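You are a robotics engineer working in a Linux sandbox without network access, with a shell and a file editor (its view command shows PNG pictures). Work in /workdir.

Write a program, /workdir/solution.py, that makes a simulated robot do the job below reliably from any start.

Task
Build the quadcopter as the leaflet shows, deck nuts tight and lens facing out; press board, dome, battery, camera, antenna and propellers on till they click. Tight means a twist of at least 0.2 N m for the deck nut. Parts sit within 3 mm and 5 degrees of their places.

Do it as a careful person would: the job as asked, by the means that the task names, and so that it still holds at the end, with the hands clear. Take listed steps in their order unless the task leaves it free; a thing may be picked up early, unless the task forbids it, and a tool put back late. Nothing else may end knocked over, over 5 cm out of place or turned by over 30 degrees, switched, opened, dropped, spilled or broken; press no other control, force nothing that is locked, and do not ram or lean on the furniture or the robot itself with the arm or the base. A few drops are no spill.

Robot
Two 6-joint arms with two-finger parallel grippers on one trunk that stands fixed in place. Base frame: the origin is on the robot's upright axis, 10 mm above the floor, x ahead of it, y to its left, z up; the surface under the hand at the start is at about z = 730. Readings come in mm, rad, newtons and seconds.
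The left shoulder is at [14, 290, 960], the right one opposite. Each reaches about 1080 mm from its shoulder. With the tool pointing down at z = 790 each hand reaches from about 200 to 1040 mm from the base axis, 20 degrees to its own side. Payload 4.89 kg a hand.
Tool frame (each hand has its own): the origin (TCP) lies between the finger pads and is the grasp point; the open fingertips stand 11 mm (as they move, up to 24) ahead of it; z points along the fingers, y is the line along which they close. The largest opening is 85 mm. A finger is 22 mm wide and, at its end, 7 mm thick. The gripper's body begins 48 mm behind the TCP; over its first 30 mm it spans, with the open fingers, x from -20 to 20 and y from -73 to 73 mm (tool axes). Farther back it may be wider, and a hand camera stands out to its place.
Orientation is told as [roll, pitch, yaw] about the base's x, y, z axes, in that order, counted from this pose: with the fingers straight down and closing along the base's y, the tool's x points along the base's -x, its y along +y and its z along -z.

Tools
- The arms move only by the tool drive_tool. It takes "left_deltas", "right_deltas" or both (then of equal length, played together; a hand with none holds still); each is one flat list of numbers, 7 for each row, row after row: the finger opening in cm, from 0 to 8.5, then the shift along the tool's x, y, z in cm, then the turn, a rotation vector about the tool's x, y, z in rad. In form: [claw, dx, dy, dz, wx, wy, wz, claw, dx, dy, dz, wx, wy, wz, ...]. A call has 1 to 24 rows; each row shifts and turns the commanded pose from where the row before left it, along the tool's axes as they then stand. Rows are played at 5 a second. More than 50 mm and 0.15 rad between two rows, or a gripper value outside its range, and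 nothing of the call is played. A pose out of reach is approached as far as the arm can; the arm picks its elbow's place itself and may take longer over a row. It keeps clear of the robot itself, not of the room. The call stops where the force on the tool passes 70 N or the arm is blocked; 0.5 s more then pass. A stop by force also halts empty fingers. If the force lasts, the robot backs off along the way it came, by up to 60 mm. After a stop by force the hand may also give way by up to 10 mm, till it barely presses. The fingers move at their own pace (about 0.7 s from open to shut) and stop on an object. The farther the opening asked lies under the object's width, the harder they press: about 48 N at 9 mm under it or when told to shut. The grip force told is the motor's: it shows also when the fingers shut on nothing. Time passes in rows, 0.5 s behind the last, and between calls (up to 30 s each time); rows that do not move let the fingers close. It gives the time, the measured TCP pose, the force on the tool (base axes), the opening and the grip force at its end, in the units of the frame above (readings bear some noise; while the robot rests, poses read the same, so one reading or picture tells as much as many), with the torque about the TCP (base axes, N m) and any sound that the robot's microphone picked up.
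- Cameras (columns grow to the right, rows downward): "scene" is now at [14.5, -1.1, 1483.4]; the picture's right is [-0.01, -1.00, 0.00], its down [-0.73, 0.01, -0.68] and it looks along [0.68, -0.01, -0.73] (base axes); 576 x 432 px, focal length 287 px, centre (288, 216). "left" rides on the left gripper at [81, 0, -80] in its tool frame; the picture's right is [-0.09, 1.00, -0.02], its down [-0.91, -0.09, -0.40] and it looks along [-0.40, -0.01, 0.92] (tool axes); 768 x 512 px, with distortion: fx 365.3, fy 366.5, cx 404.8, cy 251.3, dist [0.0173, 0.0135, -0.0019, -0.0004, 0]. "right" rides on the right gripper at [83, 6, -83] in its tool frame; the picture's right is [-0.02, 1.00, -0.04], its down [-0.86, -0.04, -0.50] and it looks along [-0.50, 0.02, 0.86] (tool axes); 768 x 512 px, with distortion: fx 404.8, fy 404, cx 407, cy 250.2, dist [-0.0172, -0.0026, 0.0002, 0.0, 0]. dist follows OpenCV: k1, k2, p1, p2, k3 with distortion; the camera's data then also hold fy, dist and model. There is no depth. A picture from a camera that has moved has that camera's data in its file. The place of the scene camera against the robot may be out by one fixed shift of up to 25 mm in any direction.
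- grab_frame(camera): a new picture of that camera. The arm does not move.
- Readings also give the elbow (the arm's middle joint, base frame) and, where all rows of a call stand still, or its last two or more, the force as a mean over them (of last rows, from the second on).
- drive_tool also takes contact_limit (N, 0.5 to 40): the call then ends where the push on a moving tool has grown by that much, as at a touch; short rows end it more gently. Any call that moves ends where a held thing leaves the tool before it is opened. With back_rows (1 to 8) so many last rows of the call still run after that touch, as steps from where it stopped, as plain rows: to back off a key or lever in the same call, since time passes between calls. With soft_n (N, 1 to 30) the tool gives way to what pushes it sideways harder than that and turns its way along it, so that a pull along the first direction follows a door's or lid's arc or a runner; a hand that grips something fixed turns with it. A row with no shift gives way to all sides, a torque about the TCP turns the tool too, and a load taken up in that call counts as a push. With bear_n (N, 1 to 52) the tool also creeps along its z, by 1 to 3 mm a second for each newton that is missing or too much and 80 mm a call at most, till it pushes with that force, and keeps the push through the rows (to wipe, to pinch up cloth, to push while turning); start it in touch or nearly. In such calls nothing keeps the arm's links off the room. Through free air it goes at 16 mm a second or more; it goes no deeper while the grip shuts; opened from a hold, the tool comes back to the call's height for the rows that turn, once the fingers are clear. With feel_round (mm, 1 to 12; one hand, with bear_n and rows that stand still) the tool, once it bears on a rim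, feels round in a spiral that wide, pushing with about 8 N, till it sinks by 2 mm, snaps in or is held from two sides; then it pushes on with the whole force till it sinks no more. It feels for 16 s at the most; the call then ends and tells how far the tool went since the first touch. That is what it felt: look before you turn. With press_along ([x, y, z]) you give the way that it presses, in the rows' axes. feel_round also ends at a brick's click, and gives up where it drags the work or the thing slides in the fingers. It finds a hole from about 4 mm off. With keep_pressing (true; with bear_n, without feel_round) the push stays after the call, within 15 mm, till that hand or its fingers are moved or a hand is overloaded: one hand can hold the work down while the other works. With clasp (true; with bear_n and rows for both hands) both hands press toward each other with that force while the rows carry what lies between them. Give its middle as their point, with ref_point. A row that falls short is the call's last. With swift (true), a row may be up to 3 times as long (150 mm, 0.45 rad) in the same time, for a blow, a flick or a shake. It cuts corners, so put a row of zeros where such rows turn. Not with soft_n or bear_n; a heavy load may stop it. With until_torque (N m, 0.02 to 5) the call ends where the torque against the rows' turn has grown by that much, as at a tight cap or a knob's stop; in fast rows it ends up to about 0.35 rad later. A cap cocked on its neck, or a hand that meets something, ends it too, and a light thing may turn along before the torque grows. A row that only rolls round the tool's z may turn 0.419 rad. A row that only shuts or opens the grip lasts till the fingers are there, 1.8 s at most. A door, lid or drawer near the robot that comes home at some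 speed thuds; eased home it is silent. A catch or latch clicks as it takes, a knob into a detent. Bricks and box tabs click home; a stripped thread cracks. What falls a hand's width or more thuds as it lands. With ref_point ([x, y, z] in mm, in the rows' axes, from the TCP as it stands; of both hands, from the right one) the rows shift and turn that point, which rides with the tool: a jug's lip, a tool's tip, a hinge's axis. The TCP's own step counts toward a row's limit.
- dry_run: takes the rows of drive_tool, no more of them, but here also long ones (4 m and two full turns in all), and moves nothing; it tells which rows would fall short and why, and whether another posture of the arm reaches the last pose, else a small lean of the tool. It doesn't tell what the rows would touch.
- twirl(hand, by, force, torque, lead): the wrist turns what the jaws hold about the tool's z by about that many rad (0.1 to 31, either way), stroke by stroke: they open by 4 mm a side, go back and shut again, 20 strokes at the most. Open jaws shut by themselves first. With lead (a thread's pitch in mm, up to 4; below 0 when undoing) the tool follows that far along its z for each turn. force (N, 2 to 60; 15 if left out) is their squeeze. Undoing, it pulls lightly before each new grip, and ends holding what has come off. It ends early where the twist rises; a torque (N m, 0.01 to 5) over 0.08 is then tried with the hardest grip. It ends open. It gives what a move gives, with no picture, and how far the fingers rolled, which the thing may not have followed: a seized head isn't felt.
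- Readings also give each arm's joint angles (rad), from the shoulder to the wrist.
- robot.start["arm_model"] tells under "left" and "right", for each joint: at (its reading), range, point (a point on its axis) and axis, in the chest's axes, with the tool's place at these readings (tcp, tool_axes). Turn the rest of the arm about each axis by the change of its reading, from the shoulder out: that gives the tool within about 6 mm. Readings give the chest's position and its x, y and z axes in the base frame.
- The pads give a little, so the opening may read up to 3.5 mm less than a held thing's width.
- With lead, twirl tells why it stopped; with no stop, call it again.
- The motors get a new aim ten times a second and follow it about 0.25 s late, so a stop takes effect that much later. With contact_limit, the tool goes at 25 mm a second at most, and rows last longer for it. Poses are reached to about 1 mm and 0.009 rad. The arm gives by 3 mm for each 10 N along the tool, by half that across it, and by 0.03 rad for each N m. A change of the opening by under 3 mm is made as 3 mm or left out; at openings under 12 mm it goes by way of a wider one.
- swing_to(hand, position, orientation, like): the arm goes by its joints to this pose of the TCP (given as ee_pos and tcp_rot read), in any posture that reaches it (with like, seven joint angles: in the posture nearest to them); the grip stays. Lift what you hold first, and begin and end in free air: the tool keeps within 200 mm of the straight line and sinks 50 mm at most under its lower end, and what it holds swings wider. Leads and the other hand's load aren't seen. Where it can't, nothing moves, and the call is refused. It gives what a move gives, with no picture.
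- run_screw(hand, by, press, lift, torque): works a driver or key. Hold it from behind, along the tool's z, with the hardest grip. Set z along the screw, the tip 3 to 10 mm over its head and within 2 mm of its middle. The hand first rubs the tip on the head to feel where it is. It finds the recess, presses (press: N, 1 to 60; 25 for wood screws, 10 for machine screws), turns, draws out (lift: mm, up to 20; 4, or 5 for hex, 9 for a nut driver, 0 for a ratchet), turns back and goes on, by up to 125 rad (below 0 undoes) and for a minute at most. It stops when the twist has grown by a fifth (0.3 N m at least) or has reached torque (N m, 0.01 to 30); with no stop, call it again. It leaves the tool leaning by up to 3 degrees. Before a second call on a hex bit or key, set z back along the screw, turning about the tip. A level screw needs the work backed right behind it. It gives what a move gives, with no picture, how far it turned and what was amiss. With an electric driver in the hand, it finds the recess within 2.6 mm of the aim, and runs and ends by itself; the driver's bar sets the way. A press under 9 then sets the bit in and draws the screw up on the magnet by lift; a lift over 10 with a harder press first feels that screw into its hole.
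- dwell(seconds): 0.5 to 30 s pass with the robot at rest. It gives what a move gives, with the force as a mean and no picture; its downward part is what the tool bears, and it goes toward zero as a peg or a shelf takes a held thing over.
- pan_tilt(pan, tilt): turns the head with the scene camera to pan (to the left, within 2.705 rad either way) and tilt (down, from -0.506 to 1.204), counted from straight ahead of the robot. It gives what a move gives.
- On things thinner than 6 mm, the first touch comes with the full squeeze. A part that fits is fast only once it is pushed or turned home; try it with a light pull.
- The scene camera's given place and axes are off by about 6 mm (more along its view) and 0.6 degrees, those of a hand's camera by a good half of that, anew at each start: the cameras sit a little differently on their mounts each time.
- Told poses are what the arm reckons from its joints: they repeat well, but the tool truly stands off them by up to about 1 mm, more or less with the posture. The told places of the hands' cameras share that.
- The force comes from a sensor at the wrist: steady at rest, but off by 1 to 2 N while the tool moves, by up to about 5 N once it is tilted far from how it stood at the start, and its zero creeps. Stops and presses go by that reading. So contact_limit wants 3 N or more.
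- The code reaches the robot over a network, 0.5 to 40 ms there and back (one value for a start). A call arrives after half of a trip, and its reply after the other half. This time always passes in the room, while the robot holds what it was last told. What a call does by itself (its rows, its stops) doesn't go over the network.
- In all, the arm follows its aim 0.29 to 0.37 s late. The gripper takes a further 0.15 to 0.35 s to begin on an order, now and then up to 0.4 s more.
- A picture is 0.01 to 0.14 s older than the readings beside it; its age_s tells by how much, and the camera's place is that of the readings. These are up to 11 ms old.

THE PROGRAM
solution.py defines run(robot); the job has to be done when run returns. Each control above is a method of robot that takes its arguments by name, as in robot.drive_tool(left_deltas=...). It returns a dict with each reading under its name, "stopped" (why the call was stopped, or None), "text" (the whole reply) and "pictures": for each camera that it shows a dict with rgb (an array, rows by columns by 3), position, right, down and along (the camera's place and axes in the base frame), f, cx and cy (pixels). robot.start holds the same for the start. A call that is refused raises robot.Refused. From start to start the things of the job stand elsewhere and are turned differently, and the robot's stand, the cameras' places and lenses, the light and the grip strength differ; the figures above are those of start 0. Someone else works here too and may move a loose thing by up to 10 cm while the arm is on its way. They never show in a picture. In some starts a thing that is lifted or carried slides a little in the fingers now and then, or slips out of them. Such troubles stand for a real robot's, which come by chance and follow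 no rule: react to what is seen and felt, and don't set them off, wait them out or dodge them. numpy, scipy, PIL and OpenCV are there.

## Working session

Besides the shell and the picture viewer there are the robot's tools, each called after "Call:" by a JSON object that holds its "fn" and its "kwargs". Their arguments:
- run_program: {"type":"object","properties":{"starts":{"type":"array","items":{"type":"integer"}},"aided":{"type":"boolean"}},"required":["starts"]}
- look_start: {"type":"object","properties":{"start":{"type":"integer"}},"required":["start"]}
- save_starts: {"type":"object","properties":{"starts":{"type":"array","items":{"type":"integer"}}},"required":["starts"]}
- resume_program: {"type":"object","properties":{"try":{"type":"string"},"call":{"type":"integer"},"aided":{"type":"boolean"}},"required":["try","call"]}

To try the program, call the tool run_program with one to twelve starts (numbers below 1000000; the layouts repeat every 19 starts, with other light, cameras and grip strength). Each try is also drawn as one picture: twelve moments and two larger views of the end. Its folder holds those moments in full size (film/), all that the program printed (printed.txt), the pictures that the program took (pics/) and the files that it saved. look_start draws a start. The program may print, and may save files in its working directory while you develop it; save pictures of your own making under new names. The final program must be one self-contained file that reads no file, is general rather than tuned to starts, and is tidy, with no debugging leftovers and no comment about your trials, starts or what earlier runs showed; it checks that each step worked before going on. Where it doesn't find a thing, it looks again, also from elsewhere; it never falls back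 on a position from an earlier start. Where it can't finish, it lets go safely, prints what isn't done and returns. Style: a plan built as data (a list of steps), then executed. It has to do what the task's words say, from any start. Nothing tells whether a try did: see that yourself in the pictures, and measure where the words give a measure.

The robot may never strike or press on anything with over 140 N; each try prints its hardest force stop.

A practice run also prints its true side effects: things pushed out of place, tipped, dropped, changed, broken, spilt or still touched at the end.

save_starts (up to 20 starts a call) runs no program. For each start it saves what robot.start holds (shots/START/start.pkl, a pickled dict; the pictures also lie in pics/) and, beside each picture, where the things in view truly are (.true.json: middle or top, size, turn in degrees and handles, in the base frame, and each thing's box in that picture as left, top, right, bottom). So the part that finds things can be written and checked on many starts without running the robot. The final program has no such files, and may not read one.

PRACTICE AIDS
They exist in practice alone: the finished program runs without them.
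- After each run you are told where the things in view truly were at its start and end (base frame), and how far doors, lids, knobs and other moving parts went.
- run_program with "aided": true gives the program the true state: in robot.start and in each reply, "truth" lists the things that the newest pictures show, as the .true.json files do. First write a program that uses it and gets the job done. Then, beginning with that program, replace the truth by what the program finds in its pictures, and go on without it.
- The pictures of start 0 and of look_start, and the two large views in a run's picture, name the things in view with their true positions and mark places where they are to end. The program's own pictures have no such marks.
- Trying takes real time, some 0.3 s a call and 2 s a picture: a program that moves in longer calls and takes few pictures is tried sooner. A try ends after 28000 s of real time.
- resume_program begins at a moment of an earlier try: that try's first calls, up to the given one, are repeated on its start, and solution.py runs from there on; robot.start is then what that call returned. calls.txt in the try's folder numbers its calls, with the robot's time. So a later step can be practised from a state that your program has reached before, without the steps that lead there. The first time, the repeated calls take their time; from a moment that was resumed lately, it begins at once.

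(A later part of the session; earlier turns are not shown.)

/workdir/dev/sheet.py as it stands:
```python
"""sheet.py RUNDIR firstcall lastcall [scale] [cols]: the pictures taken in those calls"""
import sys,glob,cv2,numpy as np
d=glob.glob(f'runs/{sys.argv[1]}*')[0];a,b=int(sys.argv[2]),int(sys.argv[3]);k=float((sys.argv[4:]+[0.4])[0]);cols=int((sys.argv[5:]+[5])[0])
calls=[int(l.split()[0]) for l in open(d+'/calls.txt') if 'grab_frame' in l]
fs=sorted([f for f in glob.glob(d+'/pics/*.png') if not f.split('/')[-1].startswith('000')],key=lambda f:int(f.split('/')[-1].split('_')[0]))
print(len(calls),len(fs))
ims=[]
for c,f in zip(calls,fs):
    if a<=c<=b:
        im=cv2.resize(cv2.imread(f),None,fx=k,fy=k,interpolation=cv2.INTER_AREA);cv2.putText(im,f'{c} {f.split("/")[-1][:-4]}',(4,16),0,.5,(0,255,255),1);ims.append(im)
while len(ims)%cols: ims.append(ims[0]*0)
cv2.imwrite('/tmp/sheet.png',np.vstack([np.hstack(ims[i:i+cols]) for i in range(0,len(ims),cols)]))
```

```bash
cd /workdir; grep dwell runs/062_start175/calls.txt | head -14 | tr '\n' ';'; echo; n=$(grep dwell runs/062_start175/calls.txt | awk '{a[NR]=$1} END{print a[NR-19]}'); echo first recover at $n; sed -n "$((n-12)),$((n+8))p" runs/062_start175/calls.txt | tr '\n' ';'; python dev/sheet.py 062_start175 $((n-10)) $((n+40)) 0.25 7
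```

```text
317 606.4 s dwell;320 610.6 s dwell;420 790.0 s dwell;423 794.3 s dwell;521 989.3 s dwell;524 993.6 s dwell;571 1057.7 s dwell;574 1061.9 s dwell;651 1198.3 s dwell;654 1202.0 s dwell;828 1692.9 s dwell;830 1694.8 s dwell;1014 2189.5 s dwell;1016 2191.3 s dwell;
first recover at 651
639 1163.3 s drive_tool;640 1164.8 s drive_tool;641 1165.1 s grab_frame;642 1184.6 s drive_tool;643 1184.6 s grab_frame;644 1187.7 s drive_tool;645 1187.7 s grab_frame;646 1189.5 s drive_tool;647 1191.6 s drive_tool;648 1191.6 s grab_frame;649 1192.9 s drive_tool;650 1197.3 s drive_tool;651 1198.3 s dwell;652 1200.1 s drive_tool;653 1201.0 s drive_tool;654 1202.0 s dwell;655 1202.8 s drive_tool;656 1207.3 s drive_tool;657 1210.9 s drive_tool;658 1210.9 s grab_frame;659 1213.3 s drive_tool;939 939
```

View /tmp/sheet.png

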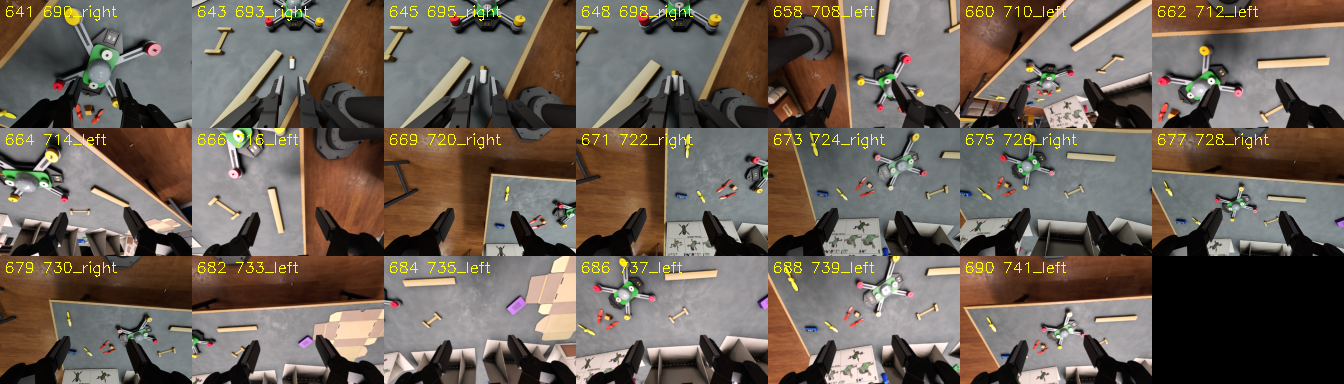

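```bash
cd /workdir && cmp solution.py solution_final_v2.py && echo same && wc -l solution.py src/*.py && ls runs | tail -15
```

```text
same
  2410 solution.py
   190 src/a_geom.py
   152 src/b_parts.py
   207 src/c_view.py
    74 src/d_table.py
   309 src/e_find.py
   175 src/e_hunt.py
   264 src/f_hand.py
   515 src/g_handle.py
   487 src/h_build.py
    71 src/i_plan.py
  4854 total
060_start148
060_start149
060_start167
061_start171
061_start178
061_start180
061_start185
061_start186
061_start187
062_start172
062_start173
062_start174
062_start175
062_start181
062_start182
```

```bash
cd /workdir && cat src/f_hand.py
```

```text
# ----------------------------------------------------------------------------
# The hands
# ----------------------------------------------------------------------------

DOWN = np.diag([-1.0, 1.0, -1.0, 1.0])
WIDE = 85.0
GIVE = np.array([0.17, 0.17, 0.38])  # mm per newton, along the tool's axes


class Setback(Exception):
    """Something did not go as planned; the step is tried afresh."""


def fingertip(opening):
    """How far the fingertips stand ahead of the TCP."""
    return float(np.interp(opening, [0, 20, 30, 40, 50, 60, 70, 85], [23.6, 23.6, 23.1, 22.1, 20.7, 18.7, 16.1, 10.8]))


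@cache
def gripper(opening):
    tip, half = fingertip(opening), opening / 2
    solids = [lathe([(40, -280), (40, -90)], sides=12),
              np.vstack([oblong(16, 42, -90), oblong(16, 42, -70), oblong(16, 22, -48)])]
    for sign in SIGNS:
        solids.append(block(11, 3.3, tip - 38, tip, (0, sign * (half + 3.3))))
        solids.append(block(9, 3.2, tip - 42, tip - 6.5, (0, sign * (half + 9.8))))
        link = [(half, tip - 38), (half + 13, tip - 39), (half + 29, tip - 44), (half + 31, tip - 55),
                (62 + 0.2 * half, -62 - 0.6 * half), (8, -70)]
        solids.append(np.array([(x, sign * y, z) for x in (-18, 18) for y, z in link]))
    return Shape(solids, pitch=4)


class Chain:
    """An arm's kinematics."""

    def __init__(self, model, chest, parking):
        self.used = np.flatnonzero(norm(np.array(model["axis"])) > 0.5)
        self.at, self.limits = np.array(model["at"])[self.used], np.array(model["range"])[self.used]
        self.points = apply(chest, np.array(model["point"])[self.used])
        self.axes = unit(np.array(model["axis"])[self.used] @ chest[:3, :3].T)
        self.tool = chest @ shift(*model["tcp"]) @ turn(*rotvec(np.array(model["tool_axes"]).T))
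        self.twin = parking[None, :3, 3] * [1, -1, 1]  # points on the other arm, parked as this one's mirror image
        self.twin = np.vstack([self.twin, self.forward(self.solve(parking))[1] * [1, -1, 1]])

    def forward(self, joints):
        motion, points, axes = np.eye(4), [], []
        for point, axis, angle in zip(self.points, self.axes, joints - self.at):
            points.append(apply(motion, point))
            axes.append(motion[:3, :3] @ axis)
            step = turn(*axis * angle)
            step[:3, 3] = point - step[:3, :3] @ point
            motion = motion @ step
        return motion @ self.tool, np.array(points), np.array(axes)

    def solve(self, pose):
        """Joint angles for a tool pose in the posture that the arm works in, or None if that is out of easy reach."""
        joints = self.at.copy()
        for _ in range(30):
            tool, points, axes = self.forward(joints)
            error = np.r_[(pose[:3, 3] - tool[:3, 3]) / 400, np.cross(tool[:3, 2], pose[:3, 2])]
            if norm(error) < 1e-3:
                break
            rates = np.c_[np.cross(axes, tool[:3, 3] - points) / 400, axes].T
            step = rates.T @ np.linalg.solve(rates @ rates.T + 1e-3 * np.eye(6), error)
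            joints += step * min(1.0, 0.5 / np.abs(step).max())
        else:
            return None
        joints[-1] = wrap(joints[-1] + heading(inverse(tool) @ pose) * np.sign(axes[-1] @ tool[:3, 2]))
        inside = ((joints > self.limits[:, 0] + 0.1) & (joints < self.limits[:, 1] - 0.1)).all()
        clear = norm(points[3:, None] - self.twin).min() > 200
        return joints if inside and clear and np.sin(joints[2]) > 0.3 and np.sin(joints[4]) > 0.4 else None


class Hand:
    """One arm with its gripper and camera."""

    def __init__(self, robot, side, sign):
        self.robot, self.side, self.sign, self.reply = robot, side, sign, robot.start
        self.parking = shift(330, sign * 560, 1020) @ DOWN
        self.home = np.array([600, sign * 300, 1000])  # here the arm moves most freely
        self.chain = Chain(robot.start["arm_model"][side], shift(*robot.start["chest position"]), self.parking)
        self.aim = self.pose
        self.opening = WIDE
        self.correction = np.eye(4)
        self.mounts = [inverse(self.pose) @ View(robot.start["pictures"][side]).told]
        self.heard = ""
        self.held = None  # a part, with its pose in the tool's axes
        self.held_width = 0.0
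        self.lost = None  # a part that the fingers have missed or dropped, with its last known pose
        self.steadying = False  # it holds the frame down for the other hand

    def reading(self, name):
        return np.array(self.reply[f"{self.side}_{name}"], float)

    @property
    def pose(self):
        angles = Rotation.from_euler("xyz", self.reading("tcp_rot")).as_rotvec()
        return shift(*self.reading("ee_pos")) @ turn(*angles) @ DOWN

    @property
    def width(self):
        return float(self.reading("grip_width"))

    @property
    def wrist(self):
        """The last joint's angle, counted about the tool's z."""
        return self.reading("joint angles")[-1] * np.sign(self.chain.axes[-1] @ self.chain.tool[:3, 2])

    @property
    def force(self):
        return self.reading("ft_force")

    @property
    def twist(self):
        return self.reading("torque")[2]

    @property
    def mount(self):
        """The camera's told pose in the tool's axes."""
        mean = np.mean(self.mounts[:12], axis=0)
        return shift(*mean[:3, 3]) @ turn(*rotvec(mean))

    def outline(self, opening):
        """Points on the gripper and its camera, in the tool's axes."""
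        return np.vstack([gripper(round(opening)).points, apply(self.mount, block(22, 22, -35, 3))])

    def take(self, reply):
        self.reply = reply
        self.heard += f" {reply.get('heard', '')}"
        dbg_reply(self, reply)  #DBG
        return reply["stopped"]

    def drive(self, poses, opening=None, rest=0, **options):
        """Play tool poses, one for each row, and some rows of rest. Gives the reason if the move was stopped."""
        if opening is not None:
            self.opening = float(np.clip(opening, 0, WIDE))
        poses = list(poses) or [self.aim]
        poses += poses[-1:] * rest
        stopped = None
        for chunk in np.array_split(poses, -(-len(poses) // 24)):
            rows = []
            for pose in chunk:
                step = inverse(self.aim) @ pose
                rows += [self.opening / 10, *step[:3, 3] / 10, *rotvec(step)]
                self.aim = pose
            stopped = self.take(self.robot.drive_tool(**{f"{self.side}_deltas": [float(x) for x in rows]}, **options))
            if stopped:
                break
        if stopped or "bear_n" in options:
            self.resync()
        elif norm(self.force) < 2.5:
            miss = inverse(self.aim) @ self.pose
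            step, spin = miss[:3, 3], rotvec(miss)
            self.aim = self.aim @ nudge(np.r_[step * (norm(step) > 1.1), spin * (norm(spin) > 0.01)])
        if self.held and (self.width < 0.5 * self.held_width - 1 or "left the tool" in (stopped or "")):
            self.lost = self.part_with()
            raise Setback(f"the {self.lost.kind.name} has slipped out of the fingers")
        return stopped

    def part_with(self):
        """Count the hand as empty. Gives the part that it held, with its pose in the room."""
        part, self.held = self.held, None
        return replace(part, pose=self.pose @ part.pose, rests=True)

    def resync(self):
        """Take the commanded pose from the readings, allowing for how far the arm gives."""
        push = -self.pose[:3, :3].T @ self.force
        self.aim = self.pose @ shift(*GIVE * push * (norm(push) > 4))

    def line(self, pose, speed=200.0, **options):
        """Move straight to a tool pose, at a speed in mm a second."""
        start = self.aim
        spin = rotvec(inverse(start) @ pose)
        way = pose[:3, 3] - start[:3, 3]
        rows = int(max(1, np.ceil(max(norm(way) * 5 / speed, norm(spin) / 0.14))))
        return self.drive([shift(*way * t) @ start @ turn(*spin * t) for t in np.arange(1, rows + 1) / rows], **options)

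    def feel(self, pose, speed=25.0):
        """Move straight to a tool pose but stop at a touch. Gives how far short that has left the tool."""
        for _ in range(2):
            if self.line(pose, speed, rest=1, contact_limit=4):
                return apart(self.pose, pose)[0]
            if apart(self.aim, pose)[0] < 1:
                break
        return 0.0

    def back_off(self, distance):
        return self.line(self.aim @ shift(z=-distance), 60)

    def rise(self, height, speed=60.0):
        return self.line(shift(z=height) @ self.aim, speed)

    def roll(self, wrist, rate=0.4, **options):
        """Turn about the tool's z, by so many rad a row, till the wrist stands as told."""
        angle = wrist - self.wrist
        return self.drive([self.aim @ turn(z=t) for t in np.linspace(0, angle, 2 + int(abs(angle) / rate))[1:]],
                          **options)

    def bearing(self, force):
        """Options for bearing down. The push leans toward the shoulder, since the arm gives outward under it."""
        inward = unit((self.chain.points[0] - self.aim[:3, 3]) * [1, 1, 0])
        return {"bear_n": force, "press_along": [float(x) for x in unit(0.13 * inward - UP) @ self.aim[:3, :3]]}

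    def bear(self, force, rows=4, **options):
        self.drive([], rest=rows, **self.bearing(force), **options)

    def ease(self):
        """End a push."""
        if norm(self.force) > 15:
            self.bear(2)
        self.line(self.pose, rest=1)

    def push_home(self, forces):
        """Bear ever harder on a part till it clicks or the fingers slide over it, and ease off."""
        level = self.pose[2, 3]
        for force in forces:
            if "snap" not in self.heard and self.pose[2, 3] > level - 5:
                self.bear(force, 5)
                dbg("PRESS", force, self.pose[2, 3] - level, self.force, self.heard)  #DBG
        self.ease()

    def grip(self, opening):
        self.drive([], opening, rest=3)

    def clamp(self, width, enough=0):
        """Shut the fingers, step by step if some force is enough. Gives how far they are off a width."""
        for opening in (width - 4, width - 7.5, 0) if enough and width else (0,):
            self.grip(opening)
            if self.reading("grasp_force") > enough:
                break
        return abs(self.width + (2.8 if enough else 1.3) - width)

    def route(self, pose, height, bow):
        """Tool poses up to a height, across with the joints' own turn and a bow toward the robot, and to a pose."""
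        goal = self.chain.solve(pose)
        if goal is None:
            raise Setback("a pose is out of reach")
        now = self.reading("joint angles")[self.chain.used]
        first, last = (shift(z=max(0.0, height - end[2, 3])) @ end for end in (self.aim, pose))
        misses = [rotvec(inverse(self.chain.forward(joints)[0]) @ end) for joints, end in ((now, first), (goal, last))]
        fine = [shift(z=z) @ self.aim for z in np.arange(0, first[2, 3] - self.aim[2, 3], 3.0)]
        count = int(3 + max(apart(first, last)[0] / 3 + bow, np.abs(goal - now).sum() / 0.015))
        for angle in np.linspace(0, np.pi, count):
            t = (1 - np.cos(angle)) / 2
            between = self.chain.forward(now + t * (goal - now))[0] @ turn(*(1 - t) * misses[0] + t * misses[1])
            between[:3, 3] = (1 - t) * first[:3, 3] + t * last[:3, 3] - [bow * np.sin(angle), 0, 0]
            fine.append(between)
        fine += [shift(z=z) @ pose for z in np.arange(0, last[2, 3] - pose[2, 3], 3.0)[::-1]]
        rows = [self.aim]
        for here, ahead in zip(fine, fine[1:]):
            distance, angle = apart(rows[-1], ahead)
            if distance > 45 or angle > 0.145 or abs(ahead[2, 3] - rows[-1][2, 3]) > 25:
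                rows.append(here)
        return rows[1:] + [pose]

    def look(self):
        view = View(self.robot.grab_frame(camera=self.side)["pictures"][self.side], self.correction)
        self.mounts.append(inverse(self.pose) @ view.told)
        view.tool = view.told @ inverse(self.mount)
        view.blockers = [(gripper(round(self.width)), view.tool, 1.0)]
        dbg_view(self, view)  #DBG
        return view
```

```bash
cd /workdir && cat src/g_handle.py
```

```text
# ----------------------------------------------------------------------------
# Looking about, and moving parts about the table
# ----------------------------------------------------------------------------

TABLE_Z = 735.0  # only a first guess
CARRY = 72.0  # the hand and its load travel this high above the table
# The places from which a hand surveys the table, with y to its own side
STATIONS = ((480, 500), (690, 420), (690, 150), (680, -120), (480, -60), (480, 220))
SURVEY_Z = 1030.0
ASPECTS = ((-1.5, 0), (-0.7, -0.4), (0, 0.25), (0.7, -0.4), (1.5, 0))  # the hand's yaw and pitch for close pictures
SIGHT = np.array([-np.sin(0.28), 0.0, np.cos(0.28)])  # where a hand's camera sees best, in the tool's axes
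LEANS = np.radians([0, 20, -20, 38, -38, 50, -50, 62, -62, 74, -74])  # of the tool from the vertical
MARGIN = 9.0  # the fingers open this much wider than the part


@dataclass
class Way:
    """How a hand takes a part, where it puts it, and which parts are in its way."""
    cost: float
    hand: Hand
    part: Part
    grip: np.ndarray
    width: float
    goal: np.ndarray
    blockers: list


NO_WAY = Way(np.inf, *[None] * 6)


class Handler:
    """Both hands, and what they know of the table."""

    def __init__(self, robot):
        self.hands = [Hand(robot, "right", -1), Hand(robot, "left", 1)]
        self.table = Table(TABLE_Z, 1.0)
        self.active = self.hands[0]
        self.loose = [kind for kind in LOOSE for _ in range(kind.count)]
        self.site = np.zeros_like(self.table.mat)  # the cells to keep clear for building
        self.snags = []  # tool poses at which a grasp has failed
        self.tried = []  # grips that have been tried to right a part

    @property
    def frame(self):
        """The frame with all that is fitted to it, as one part."""
        return next((part for part in self.table.parts if part.kind is FRAME), None)

    @property
    def missing(self):
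        """The kinds of the loose parts whose places are not known."""
        return list((Counter(self.loose) - Counter(part.kind for part in self.table.parts)).elements())

    # Moving

    def travel(self, hand, pose, opening=None):
        """Go to a tool pose by a route over everything on the table, with the other hand out of the way."""
        for other in self.hands:
            idle = other is not hand and not other.steadying
            if idle and pose is not hand.parking and apart(other.pose, other.parking)[0] > 20:
                self.travel(other, other.parking)
        self.active, points = hand, self.bulk(hand)
        height = max(self.over(hand, tool)[2, 3] for tool in [hand.aim, *hand.route(pose, 0, 0)])

        def room(poses):
            return min(self.table.room(apply(tool, points[::5])).min() for tool in poses)

        wanted = min(10.0, room([shift(z=max(0.0, height - end[2, 3])) @ end for end in (hand.aim, pose)]) - 1)
        for lift, bow in ((0, 0), (0, 60), (0, 140), (WALL_HEIGHT - CARRY + 20, 0)):
            route = hand.route(pose, height + lift, bow)
            if room([tool for tool in route if tool[2, 3] > height - 1] or [pose]) >= wanted:
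                break
        stopped = hand.drive(route, opening, rest=1)
        if not stopped and 2 < apart(hand.pose, pose)[0] < 20:
            stopped = hand.line(pose, rest=1)
        if stopped or apart(hand.pose, pose)[0] > 5:
            hand.feel(shift(*60 * unit(hand.home - hand.pose[:3, 3])) @ hand.pose)
            raise Setback(f"the {hand.side} hand did not get where it was sent ({stopped or 'it fell short'})")

    def bulk(self, hand):
        """Points on a hand and its load, in the tool's axes."""
        load = [apply(hand.held.pose, hand.held.shape.corners)] if hand.held else []
        return np.vstack([hand.outline(hand.width), oblong(11, 12, fingertip(0)), *load])

    def over(self, hand, pose):
        """The tool pose at travelling height above a pose."""
        return shift(z=self.table.z + CARRY - apply(pose, self.bulk(hand))[:, 2].min()) @ pose

    def viewpoint(self, hand, target, yaw, pitch):
        """A free tool pose within reach from which the hand's camera sees a point from close by, or None."""
        pose = turn(z=yaw) @ DOWN @ turn(y=pitch)
        pose[:3, 3] = target - pose[:3, :3] @ (hand.mount[:3, 3] + 220 * SIGHT)
        pose[2, 3] = max(pose[2, 3], self.over(hand, pose)[2, 3] + 10)
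        for _ in range(14):
            if hand.chain.solve(pose) is None:
                pose = shift(*15 * unit(hand.home[:2] - pose[:2, 3]), 10) @ pose
            elif self.table.room(apply(pose, hand.outline(WIDE))).min() < 20:
                pose = shift(-12, 0, 10) @ pose
            else:
                return pose
        return None

    # Looking

    def look_from(self, hand, poses):
        views = []
        for pose in poses:
            if pose is not None:
                self.travel(hand, pose, WIDE)
                views.append(hand.look())
        return views

    def look_over(self, hand):
        """Pictures of the hand's half of the table."""
        return self.look_from(hand, [shift(x, hand.sign * y, SURVEY_Z) @ DOWN for x, y in STATIONS])

    def look_round(self, hand, point):
        """Close pictures of a point from several sides."""
        return self.look_from(hand, [self.viewpoint(hand, point, yaw, pitch) for yaw, pitch in ASPECTS])

    def get_bearings(self):
        """Find the frame, and by it the cameras' true places, the kit's size and the table's height; then the rest."""
        surveys = [self.look_over(hand) for hand in self.hands]
        views = sum(surveys, [])
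        rough = spot_frame(views, TABLE_Z)
        if rough is None:
            raise Setback("the frame is not to be seen")
        self.table.outline([Sheet(view, TABLE_Z) for view in views])
        fits = []
        for hand, survey in zip(self.hands[::-1], surveys[::-1]):
            close = self.look_round(hand, apply(rough, (-11, 0, 14)))
            hand.correction, pose, scale, score = calibrate(in_sight(close + survey, sized_frame(1.0), rough), rough)
            dbg("calibrated", hand.side, P6(hand.correction), P6(pose), scale, score)  #DBG
            if score < 0.25:
                raise Setback("the pictures of the frame do not agree")
            fits.append((pose[2, 3], scale))
            for view in survey:
                view.pose = view.told @ hand.correction
        self.table = Table(*np.mean(fits, axis=0))
        self.table.parts = [Part(FRAME, self.table.shapes[FRAME], levelled(pose, self.table.z))]
        sheets = [Sheet(view, self.table.z) for view in views]
        self.table.outline(sheets)
        self.table.spot(self.loose, sheets)
        self.table.outline(sheets)
        self.table.chart(sheets)
        dbg_table(self)  #DBG

    def review(self, views):
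        """Bring the known parts' poses up to date with new pictures, and forget those parts that are gone."""
        for part in list(self.table.parts):
            near = in_sight(views, part.shape, part.pose, 0.6)[:3]
            if len(near) < 2 or self.table.follow(part, near):
                continue
            if part.kind is not FRAME:
                self.table.parts.remove(part)
            else:
                self.refind(part, near)

    def refind(self, frame, views):
        """Find the frame after it has moved. With its arms on, it looks much the same after each quarter turn."""
        self.table.parts.remove(frame)
        fit = Part(FRAME, frame.shape, frame.pose, score=0.0)
        for span, swing in ((30, 0.6), (130, np.pi)):
            pose = align(views, frame.shape, frame.pose, span, 1.5 + span / 50, swing) if fit.score < SURE else fit.pose
            poses = [align(views, frame.shape, pose @ turn(z=k * np.pi / 2), 5, 1, 0.06) for k in range(4)]
            fit = max(fit, *(self.table.settle(replace(frame, pose=pose), views) for pose in poses),
                      key=lambda part: part.score)
        dbg("REFIND", fit.score, P6(inverse(frame.pose) @ fit.pose))  #DBG
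        if fit.score < FAIR and (found := Hunt(self.table, views, frame.middle).find(FRAME, frame.shape)):
            fit = self.table.settle(found, views)
        self.table.parts.append(fit if fit.score > FAIR else frame)

    def examine(self, place):
        """Look closely at what lies about a place, and hunt there for the missing parts. Gives the doubtful finds."""
        hand = max(self.hands, key=lambda hand: hand.sign * place[1] + 120 * (hand is self.active))
        dbg("EXAMINE", place)  #DBG
        views, doubtful = self.look_round(hand, np.r_[place[:2], self.table.z + 20]), []
        self.review(views)
        for kind in self.missing if views else ():
            hunt = Hunt(self.table, views, place, self.snags)
            found = hunt.find(kind, self.table.shapes[kind])
            if not found or found.score < CLEAR:
                upright = self.table.identify(kind, place[:2], hunt.sheets)
                found = upright if upright.score > SURE else found
            if found:
                found = replace(self.table.settle(found, views), score=found.score)
                (self.table.parts if found.score > CLEAR else doubtful).append(found)
        return doubtful

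    def survey(self, sought=None, doubtful=()):
        """Look the whole table over again; then, while parts are missing, look closely wherever one of them may be.
        If a kind is sought and not clearly found, the best doubtful find has to do."""
        views = [view for hand in self.hands for view in self.look_over(hand)]
        self.review(views)
        sheets = [Sheet(view, self.table.z) for view in views]
        self.table.chart(sheets)
        for place in self.table.leads(self.missing, sheets)[:5] + [self.frame.middle]:
            if self.missing:
                doubtful = [*doubtful, *self.examine(place)]
        if found := best((part.score, part) for part in doubtful if part.kind is sought and sought in self.missing):
            self.table.parts.append(found[1])
        self.table.chart(sheets)
        dbg_table(self)  #DBG

    def parts_of(self, kind):
        if not any(part.kind is kind for part in self.table.parts):
            self.survey(kind)
        parts = [part for part in self.table.parts if part.kind is kind]
        if not parts:
            raise Setback(f"no {kind.name} is to be seen")
        return parts

    # Choosing a hand and a grip

    def grips(self, listed):
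        """Tool poses in a part's axes, each with its width."""
        scale = self.table.scale
        return [(shift(x * scale, 0, z * scale + fingertip(width * scale)) @ turn(z=np.radians(angle + flip)) @ DOWN,
                 width * scale) for x, z, width, angle in listed for flip in (0, 180)]

    def pinches(self, part):
        """Like grips, but from all sides, for a part that lies anyhow."""
        level = np.arctan2(part.pose[2, 0], -part.pose[2, 1])
        for x, z, width, axis in part.kind.pinches:
            point, width = apply(part.pose, self.table.scale * np.array([x, 0, z])), self.table.scale * width
            axes = [turn(z=level + np.radians(angle))[:3, 0] for angle in ALL_ROUND] if axis is ROUND else [axis]
            lines = [part.pose[:3, :3] @ axis for axis in axes]
            shut, opened = gripper(round(width)), gripper(round(width + MARGIN))
            for line, sign, lean, depth in itertools.product([line for line in lines if abs(line[2]) < 0.75], SIGNS,
                                                             LEANS, (2.5, 7)):
                square, along = shift(*point), unit(line * line[2] - UP)
                square[:3, :3] = np.column_stack([np.cross(sign * line, along), sign * line, along])
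                for aside in (5 * np.sin(2 * lean), 5, -5):
                    tool = square @ turn(y=lean) @ shift(aside, 0, depth - fingertip(width))
                    lowest = apply(tool, np.vstack([shut.corners, opened.corners]))[:, 2].min()
                    tool = shift(z=max(0.0, self.table.z + 1 - lowest)) @ tool
                    across, _, ahead = apply(inverse(tool), point)
                    points = apply(inverse(tool) @ part.pose, part.shape.points)
                    gap = min(part.distance(apply(tool, opened.points)).min(), opened.distance(points).min(),
                              shut.distance(points).min() + 1.5)
                    if abs(across) < 10 and ahead < fingertip(width) - 0.5 and gap > 0.3:
                        yield inverse(part.pose) @ tool, width
                        break

    def strain(self, hand, pose, opening, part):
        """How awkward it is to come at a part with the tool at a pose, and which other parts the hand would touch."""
        joints, points = hand.chain.solve(pose), apply(pose, hand.outline(opening))
        if joints is None or any(hand.chain.solve(near) is None
                                 for near in (shift(z=CARRY + 20) @ pose, pose @ shift(z=-CARRY))):
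            return np.inf, []
        wrist = np.vstack([joint + lathe([(45, -55), (60, 0)], sides=8)
                           for joint in hand.chain.forward(joints)[1][3:5]])
        room = self.table.room(np.vstack([points, wrist])).min()
        cost, blockers = 0.02 * joints[-1] ** 2 + 2 * max(0.0, 1 - room / 12) ** 2, []
        points = np.vstack([points - back * pose[:3, 2] for back in (0, CARRY / 2, CARRY)])
        points = points[points[:, 2] < self.table.z + CARRY]
        leeway = np.interp(norm(points - pose[:3, 3]), (30, 100), (0, 9))
        if wrist[:, 2].min() < self.table.z + CARRY or (points[:, 2] - leeway < self.table.z + 0.2).any():
            return np.inf, []
        for other in self.table.around(pose[:3, 3], part, reach=100 + 150 * tilt(pose @ DOWN)):
            gap, beside = ((other.distance(points + lift * UP) - leeway).min(initial=99) for lift in (0, 4))
            cost += min(2, max(0, 1 - beside / 5)) ** 2 - 0.5 * min(0, gap)
            if gap < (0.3 if other.kind is FRAME else 1.5):
                blockers.append(other)
        return cost + 10 * len(blockers) + 100 * (self.frame in blockers), blockers

    def grasps(self, part, grips):
        """The ways to take a part, as yet with no goal."""
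        for hand, (grip, width) in itertools.product(self.hands, grips):
            cost, blockers = self.strain(hand, part.pose @ grip, width + MARGIN, part)
            cost += 0.3 * (hand is not self.active)
            cost += 1.5 * (part.kind is PLATE and width < 50)  # its low boss gives a poor hold
            cost += 3 * repeats(part.pose @ grip, self.snags) + 0.7 * repeats(grip, self.tried)
            if cost < np.inf:
                yield Way(cost, hand, part, grip, width, None, blockers)

    def onward(self, way, goal, extra=0.0):
        """The way with a goal."""
        cost, blockers = self.strain(way.hand, goal @ way.grip, way.width + MARGIN, way.part)
        return replace(way, cost=way.cost + cost + extra, goal=goal, blockers=way.blockers + blockers)

    def free_spots(self, part, place):
        """Places off the site where there is room to put a part down, from the handiest one on."""
        taken = (self.site | ~self.table.mat | (self.table.clutter < 8) | (self.table.wall < 50)).astype(np.uint8)
        for other in self.table.parts:
            if other is not part or not part.rests:
                paint(taken, apply(other.pose, other.shape.corners))
        lack = np.maximum(0, part.shape.radius + 28 - distances(taken > 0))
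        cost = norm(GRID - place[:2]) + 0.7 * norm(GRID - [580, np.clip(place[1], -300, 300)])
        cost += 15 * lack + 1e4 * (lack > 18)
        for _ in range(8):
            spot = GRID.reshape(-1, 2)[cost.argmin()]
            if cost.min() < 1e4:
                yield spot
            cost[norm(GRID - spot) < 60] = np.inf

    def upturned(self, way, lean):
        """The way with, as its goal, the pose on the table that is as upright as a tool with that lean can make it."""
        rest = way.part.kind.rests[0]
        spin = swivel((rest @ way.grip)[:3, 2], -UP)
        left = max(0.0, norm(spin) - lean)
        resting = rest @ shift(*-way.part.shape.middle)
        goal = turn(*unit(spin) * left) @ resting
        tool, bottom = goal @ way.grip, apply(goal, way.part.shape.corners)[:, 2].min()
        fingers = np.vstack([gripper(round(way.width + margin)).corners for margin in (0, MARGIN)])
        drop = max(0.0, bottom + 0.5 - apply(tool, fingers)[:, 2].min())
        fall = apply(resting, way.part.shape.corners)[:, 2].min() - bottom
        cost = 1.5 * (left > 0) + 4 * left + 0.3 * drop + 0.1 * fall
        cost += abs(tool[2, 1]) + 2 + tool[2, 2] + (way.part.pose @ way.grip)[2, 2]
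        return replace(way, cost=way.cost + cost, goal=shift(z=self.table.z + drop - bottom) @ goal)

    def way_up(self, part, grips, spots, found=NO_WAY):
        """The best way to put a part on one of some spots, as upright as may be, if it beats a found one."""
        drafts = [self.upturned(way, lean) for way in self.grasps(part, grips) for lean in LEANS[3::2]]
        for way in sorted({(way.hand, way.goal.tobytes(), way.grip.tobytes()): way for way in drafts}.values(),
                          key=lambda way: way.cost)[:80]:
            for (rank, spot), angle in itertools.product(enumerate(spots), np.arange(8) * np.pi / 4):
                goal = shift(*spot) @ turn(z=angle) @ way.goal
                extra = 0.3 * rank + 0.5 * (np.abs(goal - part.pose)[:3, :3].max() < 0.5)
                if way.cost + extra < found.cost - 0.05:
                    found = cheapest([found, self.onward(way, goal, extra)]) or found
        return found

    def way_aside(self, part):
        """The best way to a free spot, or None. It brings the part upright, or else turns it to make that easier."""
        spots = list(self.free_spots(part, part.middle))
        plain = self.way_up(part, self.grips(part.kind.grips * (tilt(part.pose) < 0.6)), spots)
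        if plain.cost < 1.5:
            return plain
        pinches = list(self.pinches(part))
        ways = [self.way_up(part, pinches, spots, replace(plain, cost=plain.cost - 1))]
        lift = cheapest(replace(way, cost=way.cost + tilt(part.pose @ way.grip @ DOWN) + 2)
                        for way in self.grasps(part, pinches))
        if lift and spots and not part.upright and ways[0].cost > lift.cost + 1:
            lying = self.table.rested(part.kind, shift(*-part.middle) @ part.pose)
            for goal in (shift(*spots[0]) @ turn(z=angle) @ lying for angle in np.arange(5) * 0.4 * np.pi):
                ways.append(self.onward(lift, goal, self.way_up(replace(part, pose=goal), pinches, spots[:2]).cost))
        return cheapest(ways)

    # Taking and putting down

    def pick(self, way):
        """Take a part, and see how it sits in the hand."""
        hand, part = way.hand, way.part
        dbg("pick", part.kind.name, hand.side, way.cost, P6(part.pose), "grip", P6(way.grip @ DOWN))  #DBG
        tool, views = part.pose @ way.grip, []

        def snag(reason):
            self.snags.append(part.pose @ way.grip)
            self.table.parts.remove(part)
            hand.lost = part
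            return Setback(reason)

        far = np.clip((self.over(hand, tool) - tool)[2, 3], 45, CARRY)
        near = min(36, fingertip(way.width) + 6 - apply(inverse(way.grip), part.shape.corners)[:, 2].min())
        try:
            self.travel(hand, tool @ shift(z=-far), way.width + MARGIN)
        except Setback as setback:
            raise snag(setback) from None
        for standoff in (near, 0):
            views.append(hand.look())
            followed = self.table.follow(part, views, least=FAIR if part.rests else FAINT)
            if not followed or not self.table.shows(views[-1], part):
                raise snag(f"the {part.kind.name} is not where it was")
            if hand.feel(part.pose @ way.grip @ shift(z=-standoff)) > 2.2:
                raise snag(f"the fingers met something on their way to the {part.kind.name}")
        if hand.clamp(way.width, (30 if part.upright else 8) * (part.kind is DOME)) > (3 if part.upright else 5.5):
            raise snag(f"the {part.kind.name} is not well between the fingers")
        view = hand.look()
        self.table.follow(part, [view], 2, least=FAINT)
        self.table.parts.remove(part)
        hand.held, hand.held_width = replace(part, pose=inverse(view.tool) @ part.pose), hand.width
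        dbg("in hand", P6(way.grip @ hand.held.pose))  #DBG
        out = self.way_out(hand)
        if out.any():
            hand.feel(shift(*out) @ hand.aim)
        hand.rise(20)

    def way_out(self, hand):
        """The shortest level shift after which the held part can be lifted without catching on another."""
        load = apply(hand.held.pose, hand.held.shape.points[::3])
        points = apply(hand.pose, np.vstack([load, hand.outline(hand.width)]))
        points, others = points[points[:, 2] < self.table.z + CARRY], self.table.around(hand.pose[:3, 3])

        def catches(out):
            path = [*np.linspace(0, out, 5)[1:], *(out + height * UP for height in range(4, 40, 4))]
            return sum((other.distance(points + step) < -1).sum() for step in path for other in others)

        if catches(np.zeros(3)) < 4:
            return np.zeros(3)
        return min(lathe([(0, 0), (8, 1), (16, 1), (28, 1), (45, 1)], sides=12)[11:],
                   key=lambda out: catches(out) + 0.2 * norm(out))

    def regard(self, hand):
        """See how the part sits in the hand now. Gives the view, with that part as a blocker."""
        view, part = hand.look(), hand.held
        pose, pads = view.tool @ part.pose, view.tool @ turn(x=np.pi / 2)
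        found = refine([view], part.shape, pose, (1, 0.001, 1, 1e-5, 1e-5, 1e-5), axes=pads)
        score = edge_score([view], part.shape, found) / part.kind.crisp
        dbg("regard", score, P6(inverse(view.tool) @ found @ inverse(part.pose)))  #DBG
        if score < CLEAR or apart(pose, found)[0] > 0.5:
            fits = [(score, found)]
            for axes, span, twist in ((pads, 8, 0.01), (view.tool, 1.5, 0.2)):
                slid = align([view], part.shape, pose, span, 0.8, 0.25, axes=axes)
                slid = refine([view], part.shape, slid, (1, 2, 0.3, 0.002, twist, 0.1), axes=pads, prior=pose)
                dbg("slid?", edge_score([view], part.shape, slid) / part.kind.crisp, P6(inverse(view.tool) @ slid @ inverse(part.pose)))  #DBG
                doubt = 0.05 + 0.03 * apart(found, slid)[0]
                fits.append((edge_score([view], part.shape, slid) / part.kind.crisp - doubt, slid))
            score, found = best(fits)
            dbg("SLID", score, P6(inverse(view.tool) @ found @ inverse(part.pose)))  #DBG
        if score < FAINT:
            raise Setback(f"the {part.kind.name} has shifted in the fingers")
        part.pose = inverse(view.tool) @ found
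        view.blockers.append((part.shape, found, 1.0))
        return view

    def let_go(self, hand):
        """Open the fingers and draw them back; give the part as it should then lie."""
        part = hand.part_with()
        hand.grip(hand.held_width + MARGIN)
        hand.back_off(40)
        return part

    def release(self, hand):
        """Let a part go on the table, and see how it comes to lie."""
        part = self.let_go(hand)
        steady = part.kind is FRAME or (part.pose @ inverse(part.kind.rests[0]))[2, 2] > 0.97
        if steady:
            self.table.parts.append(part)
        if not steady or not self.table.follow(part, [hand.look()]):
            self.examine(part.middle)

    def swing_up(self, hand):
        """Lead a lightly held part that stands askew on the table round its foot, till it will fall upright."""
        pose = hand.pose @ hand.held.pose
        foot, pads = min(apply(pose, hand.held.shape.corners), key=lambda corner: corner[2]), apply(pose, 10 * UP)
        arc = [apply(turn(*share * swivel(pose[:3, 2], UP)), pads - foot) + foot - pads
               for share in np.linspace(0, 0.7, 14)]
        hand.drive([shift(*step - 2 * UP) @ hand.aim for step in arc], rest=1)
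        hand.ease()

    def move(self, way, depth=0):
        """Carry out a way, or else clear the first part that is in it."""
        for blocker in way.blockers:
            if blocker.kind is not FRAME and depth < 3:
                return self.set_aside(blocker, depth + 1)
        hand = way.hand
        self.pick(way)
        self.travel(hand, self.over(hand, way.goal @ way.grip))
        self.regard(hand)
        tool = way.goal @ inverse(hand.held.pose)
        dbg("put", P6(way.goal), np.degrees(tilt(way.goal)), np.degrees(tilt(tool @ DOWN)))  #DBG
        if hand.feel(shift(z=5) @ tool) > 2 or hand.feel(shift(z=-4) @ tool, 8) > 8:
            raise Setback(f"something is in the way of the {way.part.kind.name}")
        if way.part.kind is DOME and tilt(way.goal) > 0.6:
            self.swing_up(hand)
        if tilt(way.goal) > 0.2:
            self.tried.append(way.grip)
        self.release(hand)
        if self.missing and not way.part.rests and way.part.kind is PLATE:
            self.examine(way.part.middle)

    def set_aside(self, part, depth=0):
        way = self.way_aside(part)
        if way is None:
            raise Setback(f"there is no way to move the {part.kind.name}")
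        self.move(way, depth)

    def stand_clear(self):
        """Get the hands off the work and empty."""
        for hand in sorted(self.hands, key=lambda hand: hand.steadying):
            hand.take(hand.robot.dwell(seconds=0.5))
            hand.resync()
            hand.steadying = False
            if norm(hand.force) > 5:
                hand.ease()
            if not hand.held and hand.opening <= max(0.0, hand.width - 2):
                hand.grip(hand.width + MARGIN)
            hand.rise(max(0.0, (self.over(hand, hand.aim) - hand.aim)[2, 3]))
        for hand in self.hands:
            if hand.held:
                self.unload(hand)

    def unload(self, hand):
        """Carry what the hand holds, however it hangs, to a free spot; lower it till it touches, and let go."""
        middle, size = apply(hand.pose, hand.held.middle), hand.held.shape.radius
        hand.rise(size)
        for spot in self.free_spots(hand.held, middle):
            pose = self.over(hand, shift(*spot - middle[:2]) @ hand.pose)
            if self.strain(hand, shift(z=5 - CARRY) @ pose, hand.width + MARGIN, None)[0] < 5:
                self.travel(hand, shift(z=size) @ pose)
                break
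        hand.feel(shift(z=-CARRY - 10) @ self.over(hand, hand.aim), 15)
        self.release(hand)

    def recover(self):
        """After a setback: get the hands clear, and find out how things lie now."""
        lost, self.active.lost = self.active.lost, None
        place = lost.middle if lost else self.active.pose[:3, 3]
        if lost and lost.kind is FRAME:
            self.table.parts.append(replace(lost, pose=levelled(lost.pose, self.table.z)))
        self.stand_clear()
        if self.frame:
            doubtful = self.examine(place)
            if not lost or lost.kind in self.missing:
                self.survey(lost and lost.kind, doubtful)


def repeats(pose, earlier):
    return sum(distance < 8 and angle < 0.4 for distance, angle in (apart(other, pose) for other in earlier))


def cheapest(ways):
    return min((way for way in ways if way.cost < np.inf), key=lambda way: way.cost, default=None)
```

```bash
cd /workdir && ls runs/062_start175 | head; sed -n 640,660p runs/062_start175/calls.txt | cut -c1-700; cat runs/062_start175/printed.txt | head -30
```

```text
calls.txt
film
film.png
pics
printed.txt
solution.py
640 1164.8 s drive_tool
641 1165.1 s grab_frame
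642 1184.6 s drive_tool
643 1184.6 s grab_frame
644 1187.7 s drive_tool
645 1187.7 s grab_frame
646 1189.5 s drive_tool
647 1191.6 s drive_tool
648 1191.6 s grab_frame
649 1192.9 s drive_tool
650 1197.3 s drive_tool
651 1198.3 s dwell
652 1200.1 s drive_tool
653 1201.0 s drive_tool
654 1202.0 s dwell
655 1202.8 s drive_tool
656 1207.3 s drive_tool
657 1210.9 s drive_tool
658 1210.9 s grab_frame
659 1213.3 s drive_tool
660 1213.3 s grab_frame
Setback: the antenna has slipped out of the fingers
Setback: no antenna is to be seen
Setback: no antenna is to be seen
Setback: no antenna is to be seen
Setback: no antenna is to be seen
Setback: no antenna is to be seen
Setback: no antenna is to be seen
Setback: no antenna is to be seen
Setback: no antenna is to be seen
Setback: no antenna is to be seen
Not done: press the antenna on; press the camera on; press the battery on; press the yellow propeller on; press the red propeller on; press the yellow propeller on; press the red propeller on
```

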